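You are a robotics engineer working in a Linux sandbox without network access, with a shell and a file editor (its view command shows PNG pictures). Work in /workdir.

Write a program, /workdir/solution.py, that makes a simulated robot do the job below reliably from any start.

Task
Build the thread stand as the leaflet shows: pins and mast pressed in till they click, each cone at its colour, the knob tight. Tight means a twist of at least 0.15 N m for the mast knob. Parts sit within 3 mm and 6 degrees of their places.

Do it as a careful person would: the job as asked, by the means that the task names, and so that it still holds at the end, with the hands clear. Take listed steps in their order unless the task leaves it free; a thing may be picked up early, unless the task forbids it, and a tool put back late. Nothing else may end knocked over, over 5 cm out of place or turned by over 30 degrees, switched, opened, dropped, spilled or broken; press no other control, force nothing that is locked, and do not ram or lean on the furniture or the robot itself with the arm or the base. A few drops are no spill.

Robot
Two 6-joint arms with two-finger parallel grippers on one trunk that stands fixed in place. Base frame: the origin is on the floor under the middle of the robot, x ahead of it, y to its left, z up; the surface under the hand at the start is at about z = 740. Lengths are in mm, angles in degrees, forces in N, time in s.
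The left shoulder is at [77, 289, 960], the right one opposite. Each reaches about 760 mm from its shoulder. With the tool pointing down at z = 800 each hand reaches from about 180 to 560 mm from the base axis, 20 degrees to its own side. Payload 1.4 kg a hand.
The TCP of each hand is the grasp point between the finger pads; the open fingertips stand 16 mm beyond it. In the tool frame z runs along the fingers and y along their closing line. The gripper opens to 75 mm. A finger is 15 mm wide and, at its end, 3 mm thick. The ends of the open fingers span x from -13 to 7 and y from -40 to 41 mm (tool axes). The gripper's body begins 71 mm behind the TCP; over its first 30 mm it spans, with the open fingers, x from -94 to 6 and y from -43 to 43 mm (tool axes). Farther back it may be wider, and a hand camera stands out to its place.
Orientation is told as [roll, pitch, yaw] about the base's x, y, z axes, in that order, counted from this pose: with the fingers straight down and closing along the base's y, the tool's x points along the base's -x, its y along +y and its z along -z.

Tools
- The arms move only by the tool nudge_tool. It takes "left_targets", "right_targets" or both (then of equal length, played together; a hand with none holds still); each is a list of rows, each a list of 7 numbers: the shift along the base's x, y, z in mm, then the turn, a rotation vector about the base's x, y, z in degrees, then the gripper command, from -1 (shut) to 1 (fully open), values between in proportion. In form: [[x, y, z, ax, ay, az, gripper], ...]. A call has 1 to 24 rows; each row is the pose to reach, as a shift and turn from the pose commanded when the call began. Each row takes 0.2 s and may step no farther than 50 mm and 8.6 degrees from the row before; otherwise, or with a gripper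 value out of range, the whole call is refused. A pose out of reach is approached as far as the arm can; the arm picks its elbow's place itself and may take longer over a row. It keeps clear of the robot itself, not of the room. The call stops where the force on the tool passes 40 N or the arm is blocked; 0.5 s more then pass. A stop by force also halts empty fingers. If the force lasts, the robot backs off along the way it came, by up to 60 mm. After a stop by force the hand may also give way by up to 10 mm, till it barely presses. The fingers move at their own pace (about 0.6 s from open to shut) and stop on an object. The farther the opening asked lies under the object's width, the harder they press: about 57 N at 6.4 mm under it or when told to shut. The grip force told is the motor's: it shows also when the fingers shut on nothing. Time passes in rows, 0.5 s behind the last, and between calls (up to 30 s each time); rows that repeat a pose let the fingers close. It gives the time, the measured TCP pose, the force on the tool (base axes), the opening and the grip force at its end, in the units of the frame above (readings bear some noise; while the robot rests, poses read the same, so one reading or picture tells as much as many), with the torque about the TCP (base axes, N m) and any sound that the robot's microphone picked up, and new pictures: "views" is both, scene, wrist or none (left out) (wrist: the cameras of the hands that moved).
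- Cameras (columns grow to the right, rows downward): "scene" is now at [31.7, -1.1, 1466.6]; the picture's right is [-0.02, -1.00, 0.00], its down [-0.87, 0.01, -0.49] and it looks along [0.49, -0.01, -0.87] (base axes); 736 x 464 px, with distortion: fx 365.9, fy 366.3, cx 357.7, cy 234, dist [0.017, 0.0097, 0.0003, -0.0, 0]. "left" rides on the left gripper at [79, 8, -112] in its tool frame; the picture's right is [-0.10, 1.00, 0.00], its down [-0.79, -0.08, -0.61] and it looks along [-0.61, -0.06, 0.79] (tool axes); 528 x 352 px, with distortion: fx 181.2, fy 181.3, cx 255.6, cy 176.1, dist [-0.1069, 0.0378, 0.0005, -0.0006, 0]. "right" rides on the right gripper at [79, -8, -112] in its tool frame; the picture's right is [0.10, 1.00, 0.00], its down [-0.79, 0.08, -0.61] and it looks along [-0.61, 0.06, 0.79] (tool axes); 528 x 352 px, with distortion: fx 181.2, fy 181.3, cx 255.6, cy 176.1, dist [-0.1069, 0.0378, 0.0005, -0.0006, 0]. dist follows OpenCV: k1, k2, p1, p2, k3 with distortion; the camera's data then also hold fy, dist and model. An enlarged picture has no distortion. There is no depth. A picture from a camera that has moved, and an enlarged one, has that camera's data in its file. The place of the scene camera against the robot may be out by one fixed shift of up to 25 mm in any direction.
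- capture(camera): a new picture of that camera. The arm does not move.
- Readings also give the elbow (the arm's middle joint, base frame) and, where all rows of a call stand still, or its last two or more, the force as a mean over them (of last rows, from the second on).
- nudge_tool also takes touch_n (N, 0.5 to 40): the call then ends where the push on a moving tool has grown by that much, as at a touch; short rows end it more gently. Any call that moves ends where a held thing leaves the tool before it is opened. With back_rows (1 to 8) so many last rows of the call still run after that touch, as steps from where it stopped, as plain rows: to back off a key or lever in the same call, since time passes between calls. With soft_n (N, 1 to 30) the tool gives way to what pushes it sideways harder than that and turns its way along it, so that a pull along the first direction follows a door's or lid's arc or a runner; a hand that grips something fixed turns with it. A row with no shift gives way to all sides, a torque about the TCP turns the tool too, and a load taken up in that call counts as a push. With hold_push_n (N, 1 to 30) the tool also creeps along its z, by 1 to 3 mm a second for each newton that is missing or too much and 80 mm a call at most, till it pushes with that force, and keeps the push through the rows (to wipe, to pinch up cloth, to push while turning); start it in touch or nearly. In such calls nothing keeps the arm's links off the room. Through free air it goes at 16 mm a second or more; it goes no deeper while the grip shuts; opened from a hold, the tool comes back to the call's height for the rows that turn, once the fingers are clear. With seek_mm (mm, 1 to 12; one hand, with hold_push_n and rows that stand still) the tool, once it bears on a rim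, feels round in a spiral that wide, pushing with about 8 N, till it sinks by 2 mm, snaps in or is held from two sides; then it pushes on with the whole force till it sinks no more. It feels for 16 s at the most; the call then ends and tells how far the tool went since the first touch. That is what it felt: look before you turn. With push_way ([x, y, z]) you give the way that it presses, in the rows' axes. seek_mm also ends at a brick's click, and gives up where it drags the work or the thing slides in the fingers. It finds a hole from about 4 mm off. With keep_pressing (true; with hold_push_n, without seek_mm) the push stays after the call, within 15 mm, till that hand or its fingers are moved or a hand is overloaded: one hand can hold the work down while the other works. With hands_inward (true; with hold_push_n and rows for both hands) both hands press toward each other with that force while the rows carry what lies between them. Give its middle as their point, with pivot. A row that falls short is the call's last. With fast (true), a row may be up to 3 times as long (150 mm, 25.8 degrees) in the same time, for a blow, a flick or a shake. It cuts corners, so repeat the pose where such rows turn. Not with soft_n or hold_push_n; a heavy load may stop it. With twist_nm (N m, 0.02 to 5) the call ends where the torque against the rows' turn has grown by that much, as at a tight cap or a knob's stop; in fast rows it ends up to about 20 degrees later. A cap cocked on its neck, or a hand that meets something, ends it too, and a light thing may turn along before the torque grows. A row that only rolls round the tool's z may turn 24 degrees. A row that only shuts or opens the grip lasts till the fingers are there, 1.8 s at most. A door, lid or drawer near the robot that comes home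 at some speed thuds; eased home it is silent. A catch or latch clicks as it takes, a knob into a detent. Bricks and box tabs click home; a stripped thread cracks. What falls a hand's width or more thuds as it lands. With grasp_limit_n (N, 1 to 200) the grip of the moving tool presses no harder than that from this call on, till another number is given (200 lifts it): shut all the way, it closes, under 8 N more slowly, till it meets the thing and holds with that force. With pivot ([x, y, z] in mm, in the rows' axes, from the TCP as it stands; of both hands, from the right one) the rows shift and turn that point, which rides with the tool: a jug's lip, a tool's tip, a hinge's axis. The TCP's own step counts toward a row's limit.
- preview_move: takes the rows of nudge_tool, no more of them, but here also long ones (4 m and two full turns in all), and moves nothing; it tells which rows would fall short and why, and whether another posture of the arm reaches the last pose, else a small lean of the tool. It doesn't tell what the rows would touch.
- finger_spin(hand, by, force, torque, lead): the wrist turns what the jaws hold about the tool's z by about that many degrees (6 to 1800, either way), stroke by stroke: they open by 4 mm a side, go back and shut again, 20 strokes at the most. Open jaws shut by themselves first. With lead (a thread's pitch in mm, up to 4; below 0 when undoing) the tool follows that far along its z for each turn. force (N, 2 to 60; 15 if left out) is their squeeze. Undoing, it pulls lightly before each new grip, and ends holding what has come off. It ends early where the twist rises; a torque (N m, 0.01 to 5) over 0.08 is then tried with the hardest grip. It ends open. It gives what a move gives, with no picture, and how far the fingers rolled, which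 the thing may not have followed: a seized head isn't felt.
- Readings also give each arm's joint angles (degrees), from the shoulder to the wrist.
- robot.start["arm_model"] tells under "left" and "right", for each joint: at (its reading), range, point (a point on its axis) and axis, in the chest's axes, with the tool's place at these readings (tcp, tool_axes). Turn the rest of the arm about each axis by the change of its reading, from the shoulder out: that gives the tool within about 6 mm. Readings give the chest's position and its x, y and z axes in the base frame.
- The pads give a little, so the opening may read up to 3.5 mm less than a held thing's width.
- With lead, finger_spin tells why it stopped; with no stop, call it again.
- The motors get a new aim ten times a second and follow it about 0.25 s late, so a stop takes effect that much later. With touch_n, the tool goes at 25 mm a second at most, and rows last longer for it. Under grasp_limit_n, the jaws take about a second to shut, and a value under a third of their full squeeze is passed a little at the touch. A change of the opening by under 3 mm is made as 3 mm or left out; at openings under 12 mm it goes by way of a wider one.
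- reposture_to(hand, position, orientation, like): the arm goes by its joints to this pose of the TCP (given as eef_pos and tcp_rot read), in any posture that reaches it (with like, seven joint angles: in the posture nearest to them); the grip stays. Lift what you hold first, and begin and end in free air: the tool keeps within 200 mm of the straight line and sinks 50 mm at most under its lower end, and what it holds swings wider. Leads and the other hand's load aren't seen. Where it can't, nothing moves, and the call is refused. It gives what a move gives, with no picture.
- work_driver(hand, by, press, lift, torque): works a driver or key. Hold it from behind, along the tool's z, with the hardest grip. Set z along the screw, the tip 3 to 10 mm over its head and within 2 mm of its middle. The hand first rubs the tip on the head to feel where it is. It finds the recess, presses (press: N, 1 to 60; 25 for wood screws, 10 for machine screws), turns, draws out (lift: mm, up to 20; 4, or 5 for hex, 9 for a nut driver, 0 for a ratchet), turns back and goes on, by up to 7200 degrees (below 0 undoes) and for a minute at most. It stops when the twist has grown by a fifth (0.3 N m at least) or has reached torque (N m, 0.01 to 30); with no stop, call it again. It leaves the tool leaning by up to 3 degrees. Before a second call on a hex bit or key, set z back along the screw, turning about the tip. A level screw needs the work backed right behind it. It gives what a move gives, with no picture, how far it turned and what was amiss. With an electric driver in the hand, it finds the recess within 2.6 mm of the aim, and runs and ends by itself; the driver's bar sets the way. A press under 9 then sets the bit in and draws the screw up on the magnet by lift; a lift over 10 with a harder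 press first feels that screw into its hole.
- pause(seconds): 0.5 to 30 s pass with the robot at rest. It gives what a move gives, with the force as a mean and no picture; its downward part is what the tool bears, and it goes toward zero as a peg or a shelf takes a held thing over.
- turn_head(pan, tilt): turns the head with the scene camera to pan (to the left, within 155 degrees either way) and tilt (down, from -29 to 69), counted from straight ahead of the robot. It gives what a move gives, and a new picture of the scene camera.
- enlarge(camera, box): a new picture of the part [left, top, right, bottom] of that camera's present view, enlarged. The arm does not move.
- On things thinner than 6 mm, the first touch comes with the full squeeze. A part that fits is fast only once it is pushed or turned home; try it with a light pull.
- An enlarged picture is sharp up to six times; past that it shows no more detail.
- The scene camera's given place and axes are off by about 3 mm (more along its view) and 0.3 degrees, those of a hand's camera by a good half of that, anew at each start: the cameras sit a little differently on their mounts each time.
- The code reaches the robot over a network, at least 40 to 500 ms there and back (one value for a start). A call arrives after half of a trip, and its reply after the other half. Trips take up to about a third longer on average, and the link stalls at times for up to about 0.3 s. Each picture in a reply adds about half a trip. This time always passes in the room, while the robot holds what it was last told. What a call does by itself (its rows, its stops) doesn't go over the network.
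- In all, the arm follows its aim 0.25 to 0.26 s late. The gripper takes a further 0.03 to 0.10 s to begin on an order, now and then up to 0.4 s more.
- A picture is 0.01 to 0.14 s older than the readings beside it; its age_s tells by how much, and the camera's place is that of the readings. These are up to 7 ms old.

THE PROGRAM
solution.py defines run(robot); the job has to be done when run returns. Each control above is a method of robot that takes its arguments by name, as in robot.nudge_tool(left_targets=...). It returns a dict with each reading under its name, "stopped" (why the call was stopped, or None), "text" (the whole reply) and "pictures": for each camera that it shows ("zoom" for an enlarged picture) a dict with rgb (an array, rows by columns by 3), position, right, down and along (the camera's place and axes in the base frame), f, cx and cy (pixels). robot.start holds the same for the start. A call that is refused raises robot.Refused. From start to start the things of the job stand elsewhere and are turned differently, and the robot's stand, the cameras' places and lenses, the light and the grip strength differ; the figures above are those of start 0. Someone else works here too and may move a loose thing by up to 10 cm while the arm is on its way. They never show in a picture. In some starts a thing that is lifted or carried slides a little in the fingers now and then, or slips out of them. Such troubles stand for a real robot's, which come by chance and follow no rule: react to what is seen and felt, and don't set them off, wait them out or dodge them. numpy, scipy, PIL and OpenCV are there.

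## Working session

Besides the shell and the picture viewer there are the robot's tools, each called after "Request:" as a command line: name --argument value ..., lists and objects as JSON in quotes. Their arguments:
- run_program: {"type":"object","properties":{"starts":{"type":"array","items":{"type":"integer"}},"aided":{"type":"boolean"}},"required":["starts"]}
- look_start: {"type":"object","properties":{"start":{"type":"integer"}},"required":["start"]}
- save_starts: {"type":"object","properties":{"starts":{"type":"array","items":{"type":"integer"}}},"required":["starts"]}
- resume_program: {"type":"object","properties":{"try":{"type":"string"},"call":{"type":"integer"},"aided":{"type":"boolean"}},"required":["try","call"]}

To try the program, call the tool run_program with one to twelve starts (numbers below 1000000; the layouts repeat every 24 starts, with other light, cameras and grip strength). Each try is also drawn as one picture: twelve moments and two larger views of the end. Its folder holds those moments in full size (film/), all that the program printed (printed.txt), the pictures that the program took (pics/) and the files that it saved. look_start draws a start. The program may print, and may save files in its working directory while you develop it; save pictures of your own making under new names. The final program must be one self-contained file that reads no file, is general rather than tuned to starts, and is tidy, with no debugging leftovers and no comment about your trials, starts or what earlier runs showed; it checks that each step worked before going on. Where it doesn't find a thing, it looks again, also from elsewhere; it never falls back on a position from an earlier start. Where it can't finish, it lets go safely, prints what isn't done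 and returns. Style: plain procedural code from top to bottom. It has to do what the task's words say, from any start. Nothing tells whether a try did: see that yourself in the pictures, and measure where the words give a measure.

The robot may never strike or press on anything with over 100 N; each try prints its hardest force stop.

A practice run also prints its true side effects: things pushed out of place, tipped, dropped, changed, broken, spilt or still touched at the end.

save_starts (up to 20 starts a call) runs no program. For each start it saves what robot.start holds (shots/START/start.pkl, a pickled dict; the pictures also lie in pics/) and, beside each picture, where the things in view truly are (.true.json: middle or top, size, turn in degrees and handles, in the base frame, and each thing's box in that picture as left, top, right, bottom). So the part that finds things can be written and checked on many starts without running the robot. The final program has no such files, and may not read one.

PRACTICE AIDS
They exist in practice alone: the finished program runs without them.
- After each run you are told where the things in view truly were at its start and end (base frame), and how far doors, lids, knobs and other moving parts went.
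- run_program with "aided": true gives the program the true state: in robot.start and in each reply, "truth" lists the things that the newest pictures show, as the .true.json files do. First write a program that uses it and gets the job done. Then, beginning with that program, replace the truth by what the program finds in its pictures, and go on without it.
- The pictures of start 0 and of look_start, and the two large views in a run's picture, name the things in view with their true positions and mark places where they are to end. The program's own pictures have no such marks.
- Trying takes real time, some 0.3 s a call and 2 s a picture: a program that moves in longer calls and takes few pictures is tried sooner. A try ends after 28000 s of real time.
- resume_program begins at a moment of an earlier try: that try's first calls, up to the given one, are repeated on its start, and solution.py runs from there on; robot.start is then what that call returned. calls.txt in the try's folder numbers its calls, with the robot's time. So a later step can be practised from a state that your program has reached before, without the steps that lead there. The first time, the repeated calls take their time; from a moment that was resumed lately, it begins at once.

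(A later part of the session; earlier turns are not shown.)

```bash
cd /workdir/dev/src; cat 60_parts.py 70_plan.py
```

```text
# ---------------------------------------------------------------- finding the parts

# Hue, saturation and brightness, each from .. to, where the mat counts as a grey of .25.
TINTS = {
    'yellow': ((38, 62, .68, 1, .15, 9), (42, 62, .45, 1, .15, 9)), 'green': ((90, 150, .24, 1, .1, 9),),
    'red': ((-18, 13, .4, 1, .12, 9),), 'blue': ((200, 240, .24, 1, .12, 9),),
    'knob': ((12, 33, .66, 1, .22, 9), (8, 24, .8, 1, .1, 9), (12, 38, .66, 1, .6, 9), (12, 29, .5, 1, .4, 9)),
    'bar': ((138, 195, .11, .5, .1, 9),), 'disc': ((-40, 320, 0, .17, .37, .72),),
    'holder': ((-40, 320, 0, .27, .31, 9),), 'pin': ((-40, 320, 0, .62, .08, .75),),
    'mast': ((-40, 320, 0, .62, .08, .75),), 'rack': ((26, 46, .3, .75, .16, 9),),
    'block': ((26, 46, .3, .75, .16, 9),), 'leaflet': ((-40, 320, 0, .22, .42, 9),),
}

# The ways in which a thing can rest, as turns from upright.
STANDING, HEADSTAND = (0, 0, 0), (180, 0, 0)
RESTS = {
    'pin': (STANDING, (0, 90, 0)), 'disc': (STANDING,), 'holder': (STANDING, (0, 98.2, 0), HEADSTAND),
    'cone': (STANDING, (0, 95.3, 0)), 'mast': (STANDING, (0, 90, 0), (69.28, 69.28, 69.28)), 'bar': (STANDING,),
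    'knob': (STANDING, HEADSTAND, (0, 90, 0)), 'rack': (STANDING,), 'block': (STANDING,),
    'leaflet': ((0, 30, 0),),
}
STEEL = ('pin', 'mast')
FIXTURES = ('leaflet', 'rack', 'block')
PEDESTAL, SOCKET = 8., 12.


def tint_of(thing):
    return thing.get('colour', thing['kind'])


def on_mat(points, margin=0.):
    x, y, _ = np.moveaxis((points - S['base'][0]) @ S['base'][1], -1, 0)
    return (np.abs(x + 70.15) < 174.15 - margin) & (np.abs(y) < 374 - margin)


def ground(points, width=0.):
    """The height of what a thing of that half width would rest on at points: the base, the mat or the table."""
    x, y, _ = np.moveaxis((points - S['base'][0]) @ S['base'][1], -1, 0)
    on_deck = (np.abs(x + 9.5) < 45.5) & (np.abs(y) < 158)
    return np.where(on_deck, DECK, np.where(on_mat(points, -width), MAT, TABLE))


def fixture(kind):
    return next(thing for thing in S['fixed'] if thing['kind'] == kind)


def resting_pose(kind, axes, spot):
    """The pose of a thing with its middle over a spot and its lowest point as high as that."""
    middle = axes[:, 2] * height_of(kind) / 2
    return spot - [middle[0], middle[1], (hull_points(kind) @ axes[2]).min()], axes


def is_upright(thing):
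    return thing['pose'][1][2, 2] > .9


def sample(image, view, points):
    pixels = project(view, points).astype(np.float32).reshape(-1, points.shape[-2], 2)
    values = [cv2.remap(image, pixels[k:k + 30000], None, cv2.INTER_LINEAR) for k in range(0, len(pixels), 30000)]
    return np.concatenate(values).reshape(points.shape[:-1] + image.shape[2:])


def balance(view):
    """Takes the mat's colour as this camera's grey."""
    spots = np.array([on_base(x, y, MAT - DECK)[0] for x in range(-230, 100, 15) for y in range(-360, 361, 15)])
    spots = spots[in_view(view, spots)]
    spots = spots[~hidden(view, spots)]
    if len(spots) > 60:
        S['grey'][view['camera']] = np.median(sample(view['image'], view, spots), 0)


def tint_map(view, tint):
    if 'hsv' not in view:
        view['even'] = (view['image'] * .25 / S['grey'][view['camera']]).astype(np.float32)
        view['hsv'] = cv2.cvtColor(view['even'], cv2.COLOR_RGB2HSV)
        view['hsv'][..., 0] = (view['hsv'][..., 0] + 40) % 360 - 40
    masks = [cv2.inRange(view['hsv'], np.float32(limits[::2]), np.float32(limits[1::2])) for limits in TINTS[tint]]
    return (np.max(masks, 0) > 0).astype(np.float32)


def silhouette(thing, eye, count):
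    """Points round a thing as it shows from a place, the way out of it at each, and which lie on a cone's card."""
    points = hull_of(thing)
    sight = unit(middle_of(thing) - eye)
    local = (points - eye) @ swing(-UP, sight)
    flat = -1000 * local[:, :2] / local[:, 2:]
    ring = cv2.convexHull(flat.astype(np.float32), returnPoints=False).ravel()
    ring = np.r_[ring, ring[0]]
    way = np.r_[0, np.cumsum(np.linalg.norm(np.diff(flat[ring], axis=0), axis=1))]
    at = np.interp((np.arange(count) + .5) / count * way[-1], way, np.arange(len(ring)))
    start, end = points[ring[at.astype(int)]], points[ring[at.astype(int) + 1]]
    rim = start + (at % 1)[:, None] * (end - start)
    out = np.cross(end - start, sight)
    out *= (np.sign(((rim - middle_of(thing)) * out).sum(1)) / np.linalg.norm(out, axis=1))[:, None]
    heights = (rim - thing['pose'][0]) @ thing['pose'][1][:, 2]
    return rim, out, (thing['kind'] == 'cone') & ((heights < 3) | (heights > 76.5))


def likeness(view, tinted, kind, rim, out, card, step):
    """How well each point of a silhouette fits: the thing's tint inside, and something else outside."""
    inner, outer = sample(tinted, view, rim - 1.3 * step * out), sample(tinted, view, rim + step * out)
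    change = sample(view['even'], view, rim - step * out) - sample(view['even'], view, rim + step * out)
    edge = np.minimum(np.linalg.norm(change, axis=-1) / .12, 1)
    if kind in STEEL:
        return inner * edge
    return np.where(card, edge * (1 - outer) * inner.mean(-1, keepdims=True) ** .5,
                    inner * (.2 + .5 * edge + .3 * (1 - outer)))


def ends_agree(view, thing):
    """Whether the end that a round thing shows looks as it should: that tells which way it stands."""
    eye = (view['pose'][0] - thing['pose'][0]) @ thing['pose'][1]
    top, height = eye[2] > 0, height_of(thing['kind'])
    rings = {('cone', True): ((75.5, 14, 1), (86, 3, 0)), ('cone', False): ((0, 18, 0), (0, 7, 0)),
             ('knob', True): ((height, 1, 1),), ('knob', False): ((0, 1, 0), (0, 5.5, 1))}.get((thing['kind'], top))
    if rings is None or abs(unit(eye)[2]) < .25:
        return 1.
    tinted = tint_map(view, tint_of(thing))
    shares = [sample(tinted, view, placed(ring_edge(z * UP, radius, 12), thing['pose'])[:, :3]).mean() for z, radius, _ in rings]
    return float(np.mean([min(1, 1.6 * (share if ring[2] else 1 - share)) for share, ring in zip(shares, rings)]))


def evidence(view, thing):
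    """How well a view bears a thing's pose out, from 0 to 1; None where too little of it shows."""
    rim, out, card = silhouette(thing, view['pose'][0], 60)
    keep = in_view(view, rim, 3)
    keep[keep] = ~hidden(view, rim[keep] - 1.5 * out[keep], [thing])
    if keep.sum() < 16:
        return None
    step = max(1.2, 1.3 * length(middle_of(thing) - view['pose'][0]) / view['f'])
    tinted = tint_map(view, tint_of(thing))
    return float(likeness(view, tinted, thing['kind'], rim[keep], out[keep], card[keep], step).mean())


def fit_thing(thing, views, spread, reach, frame=None):
    """Fits a thing's pose to the first view and, allowing for a small shift of each, to the others.

    The spread is that of its place and turn, in the room's axes or in a frame; reach is that of the search in mm.
    Returns the pose and the share of its outline that lies on edges.
    """
    kind, pose = thing['kind'], thing['pose']
    (middle, axes), axis = frame or (middle_of(thing), EYE3), pose[1][:, 2]
    scale = min(length(middle - view['pose'][0]) / view['f'] for view in views)

    def outcome(x):
        angles = axes @ x[3:6]
        turned = turn(angles - (angles @ axis) * axis * is_round(kind))
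        return middle + axes @ x[:3] + turned @ (pose[0] - middle), turned @ pose[1]

    def scenes(x):
        shifts = np.r_[0, 0, 0, x[6:]].reshape(-1, 3)
        return [(view, placed(edges, outcome(x)), shifted(view['pose'], shift))
                for view, edges, shift in zip(views, models, shifts)]

    prior = np.diag(np.r_[spread, [1.] * (3 * len(views) - 3)] ** 2)
    x, share = None, 0.
    for reaches in (np.geomspace(max(reach / scale, 2.5), 2.5, 5), (2.5, 1.5)):
        now = thing if x is None else dict(thing, pose=outcome(x))
        models = [outline(now, view['pose'][0], max(1.5, 2 * scale, size_of(kind) / 20)) for view in views]
        models = [edges[visible(view, placed(edges, now['pose']), [thing])] for view, edges in zip(views, models)]
        x, _, share, _ = fit_edges(scenes, prior, reaches, x)
    return outcome(x), share


def resting_spread(thing, shift):
    turns = not (is_round(thing['kind']) and abs(thing['pose'][1][2, 2]) > .9)
    return np.array([shift, shift, .2, .3, .3, 60 * shift / size_of(thing['kind']) if turns else .1])


def unexplained(view, thing):
    """Marks the pixels that show neither the leaflet nor one of the other parts."""
    mask = np.ones(view['rgb'].shape[:2], np.float32)
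    for known in standing_things([thing]):
        if known['kind'] in (*HOLDS, 'leaflet') and in_view(view, hull_of(known), -200).all():
            cv2.fillConvexPoly(mask, cv2.convexHull(project(view, hull_of(known)).round().astype(np.int32)), 0)
    return mask


def resting_axes(kind, rest):
    if kind == 'leaflet':
        yaws = np.arange(-24, 25, 2.)
    elif kind in FIXTURES or (kind != 'bar' and rest in (STANDING, HEADSTAND)):
        yaws = [0.]
    else:
        yaws = np.arange(0, 180 if kind == 'bar' else 360, min(250 / size_of(kind), 15))
    return [S['base'][1] @ about_z(yaw) @ turn(rest) for yaw in yaws]


def sockets(kind):
    """Where the foot of a pin or of the mast can be while it stands: in its holder or in the base."""
    stand = fixture('rack' if kind == 'pin' else 'block')['pose']
    spots = [on_base(0, y, z)[0] for y in (PIN_HOLES if kind == 'pin' else (0,)) for z in (-SOCKET, 5 - SOCKET)]
    if stand is not None:
        spots += [stand[0] + y * stand[1][:, 1] for y in (np.arange(-75, 76) if kind == 'pin' else (0,))]
    return np.array(spots)


def candidates(view, thing, rests, lift):
    """The likeliest poses of a thing in a view, best first and well apart."""
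    kind, eye = thing['kind'], view['pose'][0]
    pace = 7. if kind == 'leaflet' else 2.5
    free = unexplained(view, thing)
    tinted = tint_map(view, tint_of(thing)) * free
    blur = 1.2 * pace * view['f'] / length(S['base'][0] - eye)
    near = cv2.GaussianBlur(tinted, (0, 0), blur) + .2 * cv2.GaussianBlur(1 - free, (0, 0), blur)
    if kind in STEEL:
        detail = np.abs(view['even'] - cv2.GaussianBlur(view['even'], (0, 0), blur)).sum(2)
        near *= cv2.GaussianBlur(detail, (0, 0), blur) > .03
    x, y = np.meshgrid(np.arange(-340, 300, pace), np.arange(-560, 560, pace))
    grid = np.stack([x.ravel(), y.ravel(), 0 * x.ravel()], 1) @ S['base'][1].T + S['base'][0]
    grid[:, 2] = TABLE if kind == 'leaflet' else ground(grid, .8 * SHAPES[kind][0][3]) + lift * on_mat(grid)
    found = []
    for rest in rests:
        spots = grid[grid[:, 2] == MAT] if kind in ('rack', 'block') else grid
        if kind in STEEL and rest == STANDING:
            spots = sockets(kind)
        else:
            middle = middle_of(dict(kind=kind, pose=resting_pose(kind, turn(rest), np.zeros(3))))
            spots = spots[sample(near, view, (spots + middle)[:, None])[:, 0] > .25]
        spots = spots[in_view(view, spots + [0, 0, 10])]
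        cells = spots[:, 0] // 110 * 100 + spots[:, 1] // 110
        for cell in np.unique(cells):
            here = spots[cells == cell]
            for axes in resting_axes(kind, rest):
                rim, out, card = silhouette(dict(kind=kind, pose=resting_pose(kind, axes, here.mean(0))), eye, 36)
                rims = rim + (here - here.mean(0))[:, None]
                shown = sample(free, view, rims - pace * out)
                scores = (likeness(view, tinted, kind, rims, out, card, .8 * pace) * shown).sum(1) / (.7 * shown + .3).sum(1)
                for _ in range(3 if kind == 'pin' else 1):
                    best = scores.argmax()
                    found.append((scores[best], rest, resting_pose(kind, axes, here[best])))
                    scores[np.linalg.norm(here - here[best], axis=1) < 20] = 0
    chosen = []
    for score, rest, pose in sorted(found, key=lambda entry: -entry[0]):
        if score > .3 and not any(rest == r and length(pose[0] - p[0]) < 15 for r, p in chosen):
            chosen.append((rest, pose))
    return [pose for _, pose in chosen[:6]]


def search(view, thing, rests=None, lift=0.):
    """Looks for a thing all over a view; returns how sure the find is, from 0 to about 1."""
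    best = (0., None)
    for pose in candidates(view, thing, rests or RESTS[thing['kind']], lift):
        thing['pose'] = pose
        play = 8. if thing['kind'] == 'leaflet' else .6 if thing['kind'] in STEEL and is_upright(thing) else 3.
        thing['pose'], share = fit_thing(thing, [view], resting_spread(thing, play), 1.4 * play + 1)
        score = (evidence(view, thing) or 0) + .4 * (share - .8) - .4 * (1 - ends_agree(view, thing))
        note('candidate', thing, score, share)  #DEV
        if score > max(best[0], .5):
            best = (score, thing['pose'])
    thing['pose'] = best[1]
    return best[0]


# ---------------------------------------------------------------- planning

# Points of the pads (x and z in the tool's axes), from their middle to the corners of their tip.
PADS = ((-2.5, 2), (-2.5, 7), (-2.5, 11), (1.5, 12.7), (-6, 12.7))

# Where a thing may be taken: how far along its y, how high, from which side, and what that costs.
HOLDS = {
    'pin': ((0, 60, 0, 0), (0, 48, 0, .5), (0, 70, 0, .5)),
    'disc': ((0, 2.4, 0, 0),),
    'holder': ((0, 14, 0, 0), (0, 21, 0, 1)),
    'cone': ((0, 50, 0, 0), (0, 38, 0, 1), (0, 64, 0, .5)),
    'mast': tuple((0, z, yaw, cost) for z, cost in ((110, 0), (80, .5), (138, .5)) for yaw in (0, 90)),
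    'bar': tuple((y, 4, 90, abs(y) / 40) for y in (-120, -90, -60, -30, 0)),
    'knob': ((0, 11.5, 0, 0),),
}
PAD_COSTS = {'disc': (0, 0, 0, 1.5, 1.5), 'holder': (0, 0, .7, 3, 3), 'bar': (0, 0, 1, 4, 4), 'knob': (0, 0, .5, 2, 2)}
LOW_THINGS = ('mat', 'cleats', 'base', 'disc')
SPARE = 7.
CORNERWISE = 24.
HOP = 6.
PIN_TOP = DECK - SOCKET + 82


@functools.cache
def grasps(kind):
    """All ways to hold a thing: the tool's poses in the thing's axes, the widths and the costs."""
    poses, widths, costs = [], [], []
    form, low, high, a, b = SHAPES[kind][kind in ('holder', 'knob')]
    tilts = np.arange(-60, 61, 5.) if kind in ('disc', 'bar') else np.r_[np.arange(-60, 60, 7.5), np.arange(60, 151, 15.)]
    skews = (0, -CORNERWISE, CORNERWISE) if kind == 'bar' else (0,)
    for (y, z, yaw, cost), tilt, skew in itertools.product(HOLDS[kind], tilts, skews):
        for (x, depth), extra in zip(PADS, PAD_COSTS.get(kind, (0, .7, 2, 5, 5))):
            axes = turn([0, skew, 0]) @ leaning(yaw, tilt)
            poses.append(([0, y, z] - axes @ [x, 0, depth], axes))
            widths.append(2 * (np.interp(z - 8, (low, high), (a, b)) if form == 'round' else a if yaw else b))
            costs.append(cost + extra + 8 * bool(skew))
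    return stacked(poses), np.array(widths), np.array(costs)


def twins(kind, pose):
    """The poses that look like a pose."""
    turns = np.array([about_z(yaw) for yaw in range(0, 360, 15 if is_round(kind) else 180)])
    return compose(pose, (np.zeros((len(turns), 3)), turns))


def way_out(thing, pose):
    """How far a thing has to be lifted from a pose till it is free."""
    holes = np.array([on_base(0, y)[0] for y in PIN_HOLES])
    if thing['kind'] in STEEL and pose[1][2, 2] > .9:
        return SOCKET if ground(pose[0]) == DECK else 23.
    if np.linalg.norm((holes - pose[0])[:, :2], axis=1).min() < 8:
        return PIN_TOP - pose[0][2]
    return max(0., on_base(0, 0, height_of('mast') - SOCKET)[0][2] - pose[0][2]) if pose[0][2] > PIN_TOP else 0.


def grasp_costs(hand, thing, pose, drop=0.):
    """What each grasp costs with the thing at a pose, and the tool's pose for it."""
    poses, widths, _ = grasps(thing['kind'])
    places, axes = twins(thing['kind'], pose)
    tools = compose((places[:, None], axes[:, None]), poses)
    costs = np.full(tools[0].shape[:2], np.inf)
    margin = reach_margin(hand, tools)
    able = (margin > 0) & (tools[1][..., 2, 2] < -.2) & (np.abs(tools[1][..., 2, 1]) < .55)
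    able &= compose(tools, ((-2, 0, 15), EYE3))[0][..., 2] + drop > ground(pose[0], 20) - 12 * (ground(pose[0]) < DECK)
    chosen = tools[0][able], tools[1][able]
    if able.any():
        margin = np.minimum(margin[able], reach_margin(hand, raised(chosen, way_out(thing, pose) + 15)))
        points, radii = arm_points(hand, chosen, np.broadcast_to(widths + 2 * SPARE, able.shape)[able])
        points[..., 2] += drop
        others = standing_things([thing])
        wary = radii + np.minimum(np.linalg.norm(points[0] - points[0, 0], axis=1) / 15, 6) * (radii > 0)
        floor = np.minimum((points[..., 2] - wary).min(1) - TABLE, 10)
        floor = np.minimum(floor, gaps(points, wary, [t for t in others if t['kind'] in LOW_THINGS], 10.))
        able[able] = keep = (floor > -.3) & (margin > 0)
        points, floor, margin = points[keep], floor[keep], margin[keep]
    if able.any():
        gap = gaps(points, radii, [t for t in others if t['kind'] not in LOW_THINGS], 25.)
        own = gaps(points, radii, [dict(thing, pose=raised(pose, drop))], 4.)
        angles = joints_for(hand, (tools[0][able], tools[1][able]))[0]
        steep = np.degrees(np.arccos(-tools[1][able][:, 2, 2]))
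        cost = 5 * np.exp(-margin / 10) + 3 * np.exp(-floor / 1.5) + 12 * np.exp(-gap / 4) + 2 * np.exp(-gap / 12)
        cost += ((angles[:, 4] - 90) / 50) ** 2 + (angles[:, 5] / 100) ** 2 + ((steep - 25) / 35) ** 2
        cost += (np.maximum(angles[:, 0], 0) / 62) ** 4
        costs[able] = np.where((gap > 0) & (own > 2), cost, np.inf)
    best, each = costs.argmin(0), np.arange(len(widths))
    return costs[best, each], (tools[0][best, each], tools[1][best, each])


def free_places(thing, lying):
    """Places where a thing can be put down, to be taken anew or by the other hand."""
    kind, others = thing['kind'], standing_things([thing])
    if kind in STEEL and not lying:
        holes = [on_base(0, y, 4 - SOCKET) for y in PIN_HOLES * (kind == 'pin')]
        return [hole for hole in holes if not any(length(hole[0] - t['pose'][0]) < 15 for t in others)]
    spots = np.array([on_base(x, y, MAT - DECK)[0] for x in range(-220, 1, 12) for y in range(-216, 217, 12)])
    far = np.max([np.linalg.norm((spots - shoulder(hand))[:, :2], axis=1) for hand in HANDS], 0)
    places = []
    for yaw in range(0, 360, 30) if lying else (0,):
        axes = S['base'][1] @ about_z(yaw) @ turn(RESTS[kind][lying])
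        hulls = hull_of(dict(kind=kind, pose=resting_pose(kind, axes, np.zeros(3)))) + spots[:, None]
        room = gaps(hulls, np.zeros(hulls.shape[1]), [t for t in others if t['kind'] != 'mat'], 45.)
        worth = np.where((room > 12) & on_mat(hulls, 25 if lying else 8).all(1), room - far / 10, -np.inf)
        for _ in range(2 if lying else 4):
            if np.isfinite(worth.max()):
                best = spots[worth.argmax()]
                places.append(resting_pose(kind, axes, best))
                worth[np.linalg.norm(spots - best, axis=1) < 90] = -np.inf
    return places


def plan(thing, goal, limit=np.inf):
    """The first move of the cheapest way to bring a thing to its goal, if that costs less than the limit."""
    kind = thing['kind']
    _, widths, extras = grasps(kind)
    places = [thing['pose'], goal]
    tables = [[grasp_costs(hand, thing, thing['pose']) for hand in HANDS],
              [grasp_costs(hand, thing, goal, {'disc': 8., 'holder': 4.}.get(kind, 0.)) for hand in HANDS]]
    best = None
    for stage in range(2 + (kind not in ('disc', 'bar'))):
        least = sum(min(costs.min() for costs, _ in table) for table in tables[:2])
        if least + (HOP, 2 * HOP + 3, 2 * HOP + 6)[stage] >= limit:
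            break
        for place in free_places(thing, stage == 2) if stage else ():
            places.append(place)
            tables.append([grasp_costs(hand, thing, place) for hand in HANDS])
        costs = np.array([[costs + extras / 2 for costs, _ in table] for table in tables])
        moves = costs[:, None] + costs + HOP
        rest = np.where(np.arange(len(places)) == 1, 0, np.inf)
        for _ in range(3):
            rest = np.minimum(rest, (moves.min((2, 3)) + rest).min(1))
        totals = moves[0] + rest[:, None, None]
        to, side, k = np.unravel_index(totals.argmin(), totals.shape)
        if totals.min() < limit:
            limit = totals.min()
            take, give = ((tables[at][side][1][0][k], tables[at][side][1][1][k]) for at in (0, to))
            best = dict(cost=limit, thing=thing, hand=HANDS[side], width=widths[k], take=take, give=give,
                        place=places[to], last=to == 1, **{'from': thing['pose']})
    return best
```

```bash
cd /workdir/dev/src; cat 80_handling.py 85_survey.py 88_knob.py 90_job.py
```

```text
# ---------------------------------------------------------------- taking and putting

SQUEEZE = {'pin': 200, 'mast': 200, 'bar': 30, 'disc': 8, 'holder': 15, 'cone': 15, 'knob': 20}
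AIM = {'pin': .9, 'mast': .7, 'bar': .8, 'knob': .6}
STIFFNESS = np.array([300., 430., 260., 20., 20., 20.])  # of the joints, in N m a radian


def within_reach(hand, pose, pull=0.):
    """The pose drawn toward the shoulder by pull or, to be in reach, by more."""
    places = pose[0] + np.arange(pull, pull + 200, 2.)[:, None] * unit((shoulder(hand) - pose[0]) * [1, 1, 0])
    margins = reach_margin(hand, (places, np.tile(pose[1], (len(places), 1, 1))))
    return places[np.argmax(margins >= min(0, margins.max()))], pose[1]


def route(hand, corners):
    """Poses from corner to corner, along straight lines of the joints."""
    path = corners[:1]
    for start, end in zip(corners, corners[1:]):
        a, b, step = joints_for(hand, start)[0], joints_for(hand, end)[0], difference(end, start)
        count = 1 + int(max(length(step[:3]) / 32, length(step[3:]) / 6, np.abs(b - a).max() / 9))
        path += [true_of(hand, forward(hand, a + (b - a) * (k + 1) / count)) for k in range(count)]
    return path


def travel(hand, goal):
    """Goes to a pose in free air by the lowest way that keeps the arm and its load clear of things."""
    start, held, best = tool(hand), S[hand]['holds'], (-np.inf, None)
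    for level, pull in ((885, 0), (930, 0), (930, 60), (970, 0), (970, 70), (1020, 0), (1020, 90), (1070, 40),
                        (1070, 140), (1120, 80)):
        vias = [within_reach(hand, raised(end, level - end[0][2]), pull) for end in (start, goal) if level > end[0][2]]
        path = route(hand, [start, *vias, goal])
        poses = stacked(path)
        points, radii = arm_points(hand, poses, max(opening(hand), 37.5 * (S[hand]['grip'] + 1)))
        if held is not None:
            load = hull_of(dict(held, pose=held['in_hand'])) @ np.swapaxes(poses[1], 1, 2) + poses[0][:, None]
            points, radii = np.concatenate([points, load], 1), np.r_[radii, np.zeros(load.shape[1])]
        gap = np.minimum(gaps(points, radii, standing_things(), 30.), (points[..., 2] - radii).min(1) - TABLE)
        needed = [gap[k] - 2 + .2 * np.linalg.norm(poses[0] - poses[0][k], axis=1) for k in (0, -1)]
        slack = (gap - np.minimum(np.minimum(*needed), 25)).min()
        if slack > best[0] + 1:
            best = (slack, path[1:])
        if slack >= 0:
            break
    note('travel', hand, level, pull, best[0], len(best[1]))  #DEV
    stopped = move(hand, *best[1], rest=2)
    if stopped:
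        raise Trouble(f'the {hand} hand was stopped on its way: {stopped}')
    anchor(hand)


def park(hand):
    """Takes a hand to its side, out of the head camera's sight and of the other hand's way."""
    pose = np.array([215., -515. * side_of(hand), 1005.]), leaning(-50 * side_of(hand), 0)
    if length(tool(hand)[0] - pose[0]) > 40:
        travel(hand, pose)


def calibrate(hand):
    """Looks at the base in three postures, to learn the errors of an arm's readings."""
    fingers = []
    for x, y, z, yaw, tilt in ((-170, -50, 200, 0, 15), (-130, 10, 140, -25, 30), (-120, -110, 130, 25, 35)):
        place = on_base(x, y * side_of(hand), z)[0]
        travel(hand, within_reach(hand, (place, leaning(heading(place - shoulder(hand)) + yaw * side_of(hand), tilt))))
        find_mount(hand, fingers)
        view = locate(hand)
        if hand not in S['grey'] and view['located']:
            balance(view)
    if hand not in S['grey']:
        raise Trouble(f'the {hand} camera does not find the base')
    park(hand)


def lower(hand, goal, point=(0, 0, 0), touch=9.):
    """Takes a point of the tool gently down as for a pose; returns how much is left, and whether it touched."""
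    goal = shifted(tool(hand), miss_of(hand, goal, point))
    for _ in range(4):
        before = tool(hand)[0][2]
        stopped = move(hand, goal, shift=5., touch_n=touch)
        left = -miss_of(hand, goal, point)[2]
        if not stopped or left < 1.5 or before - tool(hand)[0][2] < 1.5:
            break
    return left, bool(stopped)


def holds_something(hand):
    thing = S[hand]['holds']
    return thing is not None and thing['width'] - 6 < opening(hand) < thing['width'] + 5


def check_hold(hand):
    if not holds_something(hand):
        raise Trouble(f'the {S[hand]["holds"]["kind"]} is not between the fingers')


def measure_held(hand):
    """Finds how a thing lies in the fingers now."""
    check_hold(hand)
    thing = S[hand]['holds']
    thing['pose'] = held_pose(hand)
    hull = hull_of(thing)
    view = close_up(hand, hull[np.linalg.norm(hull - thing['pose'][0], axis=1) < 95], 12)
    pose, share = fit_thing(thing, [view], (2, 1, 2, .7, 4, .7), 4., tool(hand))
    note('held', hand, thing, view, pose, share)  #DEV
    if share > .4:
        thing['in_hand'] = compose(inverse(tool(hand)), pose)


def height_over(thing, pose):
    """How far the tool has to rise from a grasp till its fingers are well above the thing."""
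    lowest = (np.vstack(finger_points(0)) @ pose[1][2]).min() + pose[0][2]
    return max(hull_of(thing)[:, 2].max() - lowest + 10, 28.)


def sight(hand, thing):
    """Makes a thing's pose exact in a close-up of a hand's camera."""
    locate(hand)
    view = close_up(hand, hull_of(thing), 14)
    lean = 2. if thing['kind'] in STEEL or not is_upright(thing) else .5
    pose, share = fit_thing(thing, [view, thing['view']], (3, 3, 1.5, lean, lean, 3), 4.)
    note('take', hand, thing, view, pose, share, 0)  #DEV
    if share < .4:
        raise Trouble(f'the {thing["kind"]} is not where it was')
    thing['pose'] = pose


def take(step):
    """Takes a thing as planned and lifts it free."""
    hand, thing = step['hand'], step['thing']
    kind, planned = thing['kind'], compose(inverse(step['take']), thing['pose'])
    rise = height_over(thing, step['take'])
    S[hand]['grip'] = grip_for(step['width'] + 2 * SPARE)
    travel(hand, within_reach(hand, raised(step['take'], rise)))
    sight(hand, thing)
    grasp = compose(thing['pose'], inverse(planned))
    settle(hand, within_reach(hand, raised(grasp, rise - 5)), 2.)
    left, touched = lower(hand, grasp)
    if left > 5:
        raise Trouble(f'the fingers met something above the {kind}')
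    settle(hand, raised(grasp, left + 1.5) if touched else grasp, 1.2)
    set_opening(hand, 0, grasp_limit_n=SQUEEZE[kind])
    slip = difference(compose(inverse(tool(hand)), thing['pose']), planned) * [1, 0, 1, 0, 1, 0]
    thing.update(in_hand=displaced(planned, slip), width=step['width'])
    S[hand]['holds'] = thing
    note('state', hand, 'shut', grasp)  #DEV
    check_hold(hand)
    stopped = move(hand, raised(tool(hand), way_out(thing, thing['pose']) + 4), shift=8., rest=0)
    if stopped or move(hand, within_reach(hand, raised(tool(hand), 22)), shift=15., rest=0):
        raise Trouble(f'the {kind} did not come up with the fingers')


def release(hand):
    """Opens the fingers and takes them up."""
    thing = S[hand]['holds']
    set_opening(hand, min(opening(hand), thing['width'] + 5) + 2 * SPARE - 1, grasp_limit_n=200)
    S[hand]['holds'] = None
    now = tool(hand)
    rise = height_over(thing, now) + (0 if thing['kind'] in STEEL else way_out(thing, thing['pose']) / 2)
    move(hand, *[within_reach(hand, raised(now, share * rise)) for share in (.3, .6, 1)], shift=16., rest=0)


def press(hand, seat):
    """Pushes a held pin or mast down from its seat's pose, harder and harder, till it clicks.

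    The soft joints give way to the push, so each is commanded further by as much as it will give.
    """
    angles = joints_for(hand, seat)[0]
    give = np.degrees(np.degrees(-joint_slopes(hand, angles, S[hand]['holds']['in_hand'][0])[2]) / 1000 / STIFFNESS)
    for force in range(2, 60, 6):
        stopped = 'snap' in S['heard'] or drive(hand, [angles + force * give], rest=2)['stopped']
        note('press', hand, force, seat, give)  #DEV
        if stopped:
            break
    drive(hand, [angles + 3 * give], rest=2)
    note('press', hand, 'eased', seat, give)  #DEV
    return 'snap' in S['heard']


def feel_in(hand, goal):
    """Feels round for the hole under the held thing; returns how far above a pose the hand ended."""
    way = reading(hand)[1] @ tool(hand)[1].T @ -UP
    send(hand, [S[hand]['command']] * 3, hold_push_n=8, seek_mm=4, push_way=[float(v) for v in way])
    note('state', hand, 'sought', goal)  #DEV
    return -miss_of(hand, goal, S[hand]['holds']['in_hand'][0])[2]


def dip(hand, mouth):
    """Lines the held thing up over its hole or pin and dips it in; returns whether it went in.

    The shoulder dips it alone, as the other joints would stick and jerk.
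    """
    kind, foot = S[hand]['holds']['kind'], S[hand]['holds']['in_hand'][0]
    way = joint_slopes(hand, read_angles(hand), foot)[:, 1]
    along = way / way[2]
    settle(hand, shifted(mouth, 3.5 * along), AIM.get(kind, 1.3), foot, along)
    command, depth = joints(hand, S[hand]['command'])[0], 4.5 - miss_of(hand, mouth, foot)[2]
    ahead = command[1] - read_angles(hand)[1]
    steps = np.linspace(.4, 1, 3) * (JOINT_PLAY[1] - ahead - depth / way[2])
    drive(hand, [command + [0, step, 0, 0, 0, 0] for step in steps], touch_n=6.)
    miss = miss_of(hand, mouth, foot)
    note('say', 'dip', miss, S['reading'][hand + '_force'])  #DEV
    return miss[2] > 1.4 and (kind != 'knob' or length(miss[:2]) < 1.8)


def set_down(hand, goal, entry, last):
    """Lowers the held thing, over its pin or into its hole if it has one; returns whether it got there."""
    kind, foot = S[hand]['holds']['kind'], S[hand]['holds']['in_hand'][0]
    S['heard'] = ''
    if not entry:
        settle(hand, raised(goal, 5), 1.5, foot)
    elif not dip(hand, raised(goal, entry)) and (kind not in STEEL or feel_in(hand, goal) > entry - 4):
        return False
    if kind in STEEL and entry:
        left, _ = lower(hand, raised(goal, 2), foot, 6.)
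        note('state', hand, 'entered', goal)  #DEV
        return (left < 6 or feel_in(hand, goal) < 8) and (not last or press(hand, goal))
    if kind in ('bar', 'knob') and last:
        left, _ = lower(hand, raised(goal, -1), foot, 6.)
        note('state', hand, 'lowered', goal)  #DEV
        return left < 2.3 or (kind == 'bar' and feel_in(hand, goal) < 1)
    lowest = (np.vstack(finger_points(opening(hand))) @ goal[1][2]).min() + goal[0][2]
    floor = compose(goal, (foot, EYE3))[0][2] if last and kind in ('disc', 'holder') else -np.inf
    left, _ = lower(hand, raised(goal, max(0., floor + 1.5 - lowest)), foot)
    note('state', hand, 'lowered', goal)  #DEV
    return left < 8


def put(step):
    """Brings the held thing to its place and lets it go."""
    hand, thing = step['hand'], step['thing']
    target = compose(compose(step['give'], inverse(step['take'])), step['from'])
    entry = way_out(thing, step['place'])

    def aim(height):
        return raised(compose(target, inverse(thing['in_hand'])), height)

    travel(hand, within_reach(hand, aim(entry + 22)))
    locate(hand)
    measure_held(hand)
    for _ in range(8 if thing['kind'] == 'knob' else 4):
        if move(hand, aim(entry + 7), shift=8., rest=2):
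            raise Trouble(f'the {thing["kind"]} met something or slipped')
        locate(hand)
        measure_held(hand)
        if set_down(hand, aim(0), entry, step['last']):
            check_hold(hand)
            note('look', hand, thing)  #DEV
            thing.update(pose=target, fast='snap' in S['heard'])
            release(hand)
            return
        move(hand, raised(tool(hand), aim(entry + 10)[0][2] - tool(hand)[0][2]), shift=8.)
    raise Trouble(f'the {thing["kind"]} does not go into its place')


# ---------------------------------------------------------------- keeping track of the parts

SURE = .68


def find(view, thing, first=False):
    """Searches a view for a thing; steel parts are likelier to stand than to lie."""
    kind = thing['kind']
    lift = PEDESTAL if kind in ('disc', 'bar') and not thing.get('handled') else 0.
    score = search(view, thing, (STANDING,), lift) if kind in STEEL else 0.
    if score < SURE and not (first and kind in STEEL):
        standing = thing['pose']
        lying = search(view, thing, RESTS[kind][kind in STEEL:], lift)
        thing['pose'], score = (thing['pose'], lying) if lying >= score else (standing, score)
    note('found', thing, view, score)  #DEV
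    return score


def inspect(thing):
    """Checks a thing's pose in a close-up of the head camera, and makes it exact."""
    view = close_up('scene', hull_of(thing), 40)
    steady = thing['kind'] in STEEL and is_upright(thing)
    spread = (1, 1, 1, 1, 1, 1) if steady else resting_spread(thing, 2.)
    pose, share = fit_thing(thing, [view], spread, 3.5)
    fitted = dict(thing, pose=pose)
    before, thing['pose'] = thing['pose'], pose
    score = (evidence(view, thing) or 0) + .4 * (share - .8) - .4 * (1 - ends_agree(view, fitted))
    note('say', 'inspect', tint_of(thing), score, share, difference(pose, before))  #DEV
    note('view', 'inspect', view, [thing])  #DEV
    if score < SURE:
        again = find(view, thing)
        if again < score + .1:
            thing['pose'] = pose
        score = max(score, again)
    thing.update(view=view, score=score, seen=None)
    if score < .5:
        thing['pose'] = None


def survey(kind):
    """Brings the poses of all loose things up to date, and those of one kind of part exactly."""
    for hand in HANDS:
        park(hand)
    view = close_up('scene', [on_base(x, y, -20)[0] for x in (-300, 230) for y in (-480, 480)], 0)
    balance(view)
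    loose = [thing for thing in S['fixed'] + S['parts'] if thing['kind'] in RESTS and not thing.get('done')]
    for thing in loose:
        if thing['kind'] == kind and thing['pose'] is not None and thing['view'] is None:
            inspect(thing)
        if thing['pose'] is not None and thing['seen'] and (evidence(view, thing) or 0) < .7 * thing['seen'] - .05:
            note('say', 'lost', tint_of(thing), thing['seen'], evidence(view, thing))  #DEV
            thing['pose'] = None
    for thing in loose:
        if thing['pose'] is None:
            score = find(enlarged('scene') if thing['kind'] == 'leaflet' else view, thing, thing['kind'] != kind)
            thing.update(score=score, view=None)
            if thing['kind'] == kind and thing['pose'] is not None:
                inspect(thing)
    for thing in loose:
        thing['seen'] = thing['pose'] and evidence(view, thing)
    note('view', 'survey', view, loose)  #DEV


def lookout(hand, spot):
    """A pose from which a hand's camera sees a spot well clear of the fingers."""
    eye, axes = S[hand]['mount']
    ray = unit(axes @ [0, -.5, 1])
    poses = []
    for tilt, height in itertools.product(range(-15, 41, 5), (990, 1030, 1070)):
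        turned = leaning(heading(spot - shoulder(hand)), tilt)
        sight = turned @ ray
        poses.append((spot + sight * (height - spot[2]) / sight[2] - turned @ eye, turned))
    return within_reach(hand, max(poses, key=lambda pose: min(reach_margin(hand, pose), 25) + 30 * -(pose[1] @ ray)[2]))


def hunt(thing):
    """Looks for a thing with the hand cameras, first where the head camera saw something like it."""
    spots = [on_base(x, y, MAT - DECK)[0] for y in (-130, -390, 130, 390) for x in (110, -50, -200)]
    if thing['pose'] is not None:
        spots.insert(0, middle_of(thing))
    for spot in spots:
        hand = min(HANDS, key=lambda side: length(spot - shoulder(side)))
        park(other(hand))
        travel(hand, lookout(hand, spot))
        locate(hand)
        if find(close_up(hand, spot, 110), thing) > .52:
            view = close_up(hand, hull_of(thing), 40)
            thing.update(score=find(view, thing), view=view, seen=None)
            note('view', 'hunt', view, [thing])  #DEV
            if thing['score'] > .6:
                thing['score'] = 1.
                return
    raise Trouble(f'a {thing["kind"]} is not to be found')


# ---------------------------------------------------------------- the knob

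KNOB_SEAT, KNOB_THREAD = 156.3, 5.5


def longest_stroke():
    """The hand that can best turn the seated knob, and the tool's poses along a clockwise stroke."""
    turns = np.array([about_z(yaw) for yaw in range(360, -360, -6)])
    seats = (np.tile(on_base(0, 0, KNOB_SEAT)[0], (len(turns), 1)), turns)
    best = (-np.inf, None, None)
    for hand, tilt in itertools.product(HANDS, range(0, 46, 5)):
        axes = leaning(0, tilt)
        lowest = (np.vstack(finger_points(0)) @ axes[2]).min()
        depth = (11 - 4.5 + lowest + 2.5 * axes[2, 0]) / axes[2, 2]
        poses = compose(seats, (11 * UP - axes @ [-2.5, 0, depth], axes))
        free = np.minimum(reach_margin(hand, poses), reach_margin(hand, raised(poses, 30))) > 10
        if free.any():
            points, radii = arm_points(hand, (poses[0][free], poses[1][free]), np.full(free.sum(), 40.))
            free[free] = gaps(points, radii, S['fixed'], 20.) > 15
        first, last = max(np.flatnonzero(np.diff(np.r_[0, free, 0])).reshape(-1, 2), key=np.ptp, default=(0, 0))
        spare = max(0, last - first - 26) // 2
        first, last = first + spare, last - spare
        if 6 * (last - first) - tilt > best[0] and last - first > 4:
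            best = (6 * (last - first) - tilt, hand, [(poses[0][k], poses[1][k]) for k in range(first, last)])
    if best[1] is None:
        raise Trouble('no hand can turn the knob')
    return best[1:]


# ---------------------------------------------------------------- the job

def is_at(thing, goal):
    if thing['pose'] is None or thing['score'] < .5 or not is_upright(thing):
        return False
    miss = thing['pose'][0] - goal[0]
    return length(miss[:2]) < 6 and abs(miss[2]) < 7 and (thing['kind'] not in STEEL or thing.get('fast', False))


def recover(step):
    """After something went wrong, puts back what the hand still holds and leaves it in free air."""
    hand, thing = step['hand'], step['thing']
    try:
        if S[hand]['holds'] is not None:
            check_hold(hand)
            put(dict(step, give=step['take'], place=step['from'], last=False))
            return
    except Trouble:
        if holds_something(hand):
            lower(hand, within_reach(hand, raised(tool(hand), ground(tool(hand)[0]) + 20 - tool(hand)[0][2])))
            thing['pose'] = held_pose(hand)
    let_go(hand)


def let_go(hand):
    """Opens the fingers where they are and takes them up."""
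    S[hand]['holds'] = None
    set_opening(hand, opening(hand) + 12, grasp_limit_n=200)
    move(hand, within_reach(hand, raised(tool(hand), 50)), shift=16.)


def choose(parts, goals):
    """The cheapest next move; goals that are listed first are preferred."""
    best, limit = None, np.inf
    for rank, (colour, goal) in enumerate(goals):
        for thing in sorted(parts, key=lambda part: not is_upright(part)):
            if thing.get('colour') == colour and (colour or rank == 0 or best is None):
                step = plan(thing, goal, limit - 1.5 * rank)
                if step is not None:
                    best, limit = step, step['cost'] + 1.5 * rank
    return best


def assemble(kind, goals):
    """Brings parts of a kind to their goals, each of which is a colour (or None) and a pose."""
    goals = list(goals)
    for _ in range(5 * len(goals) + 5):
        survey(kind)
        parts = [part for part in S['parts'] if part['kind'] == kind and not part.get('done')]
        for thing, (colour, goal) in itertools.product(parts, goals):
            if thing.get('colour') == colour and is_at(thing, goal):
                thing['done'] = True
                goals = [entry for entry in goals if entry[1] is not goal]
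                note('say', 'DONE', tint_of(thing), thing['pose'][0] - goal[0])  #DEV
        if not goals:
            return
        parts = [part for part in parts if not part.get('done')]
        step = choose([part for part in parts if part['pose'] is not None and part['score'] > SURE], goals)
        if step is None:
            hunt(min(parts, key=lambda part: part['score'] > SURE))
            continue
        thing = step['thing']
        note('plan', step)  #DEV
        try:
            take(step)
            put(step)
        except Trouble as trouble:
            note('say', 'TROUBLE', trouble)  #DEV
            recover(step)
        thing.update(view=None, seen=None, handled=True)
    raise Trouble(f'a {kind} is not in its place')


def begin(robot):
    S.clear()
    S.update(robot=robot, reading=robot.start, fixed=[], parts=[], grey={}, heard='')
    S['robot'] = Spy(robot)  #DEV
    start_arms()
    S['fixed'].append(dict(kind='plate', pose=((shoulder('left') + shoulder('right')) / 2 - [58, 0, 217], EYE3)))
    for hand in HANDS:
        place, axes = tool(hand)
        move(hand, (np.r_[place[0] - 20, place[1], 1005], axes))
        park(hand)
    find_base()
    S['fixed'] += [dict(kind=kind) for kind in FIXTURES]
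    S['parts'] = [dict(kind='cone', colour=colour) for colour in COLOURS]
    S['parts'] += [dict(kind=kind) for kind in ['knob', 'bar'] + ['disc'] * 4 + ['mast'] + ['pin'] * 4 + ['holder'] * 4]
    for thing in S['fixed'][-3:] + S['parts']:
        thing.update(pose=None, view=None, seen=None, score=0.)
    survey(None)
    for hand in HANDS:
        calibrate(hand)
```

Request:
resume_program --try "014_start13" --call 246 --aided true

```text
start 13: the program ran to its end; ended at 937 s after 288 calls; force stops 0; side effects: none; picture: runs/019_start13/film.png
truly, at the start (base frame, mm): felt disc middle [330.0, 385.0, 761.0], turned -90.0 degrees; cone holder middle [375.0, -168.0, 766.0], turned -86.0 degrees; yellow overlock cone middle [425.0, 403.0, 793.0], turned 90.0 degrees; felt disc middle [330.0, 300.0, 761.0], turned -90.0 degrees; cone holder middle [298.0, -116.0, 766.0], turned -33.0 degrees; green overlock cone middle [541.0, 420.0, 793.0], turned -57.0 degrees; felt disc middle [245.0, 385.0, 761.0], turned -90.0 degrees; cone holder middle [334.0, -267.0, 766.0], turned 99.0 degrees; red overlock cone middle [415.0, 300.0, 793.0], turned -90.0 degrees; felt disc middle [245.0, 300.0, 761.0], turned -90.0 degrees; cone holder middle [387.0, -229.0, 766.0], turned 3.0 degrees; blue overlock cone middle [512.0, 278.0, 793.0], turned -163.0 degrees; thread guide bar middle [270.0, 70.0, 763.0], turned -90.0 degrees; spool pin middle [495.0, -152.0, 792.0], turned -90.0 degrees; spool pin middle [495.0, -197.0, 792.0], turned -90.0 degrees; spool pin middle [495.0, -242.0, 792.0], turned -90.0 degrees
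truly, at the end (base frame, mm): felt disc middle [440.0, 111.0, 771.0], turned -137.0 degrees; cone holder middle [375.0, -168.0, 766.0], turned -86.0 degrees; yellow overlock cone middle [440.0, 113.0, 816.0], turned 44.0 degrees; felt disc middle [330.0, 300.0, 761.0], turned -90.0 degrees; green overlock cone middle [541.0, 420.0, 793.0], turned -57.0 degrees; felt disc middle [245.0, 385.0, 761.0], turned -90.0 degrees; cone holder middle [334.0, -267.0, 766.0], turned 99.0 degrees; red overlock cone middle [415.0, 300.0, 793.0], turned -90.0 degrees; felt disc middle [245.0, 300.0, 761.0], turned -90.0 degrees; cone holder middle [387.0, -229.0, 766.0], turned 3.0 degrees; blue overlock cone middle [512.0, 278.0, 793.0], turned -163.0 degrees; thread guide bar middle [439.0, 60.0, 921.0], turned -91.0 degrees; spool pin middle [495.0, -152.0, 792.0], turned -90.0 degrees; spool pin middle [495.0, -197.0, 792.0], turned -90.0 degrees; spool pin middle [495.0, -242.0, 792.0], turned -90.0 degrees; guide mast middle [439.0, 60.0, 846.0], turned -90.0 degrees
```

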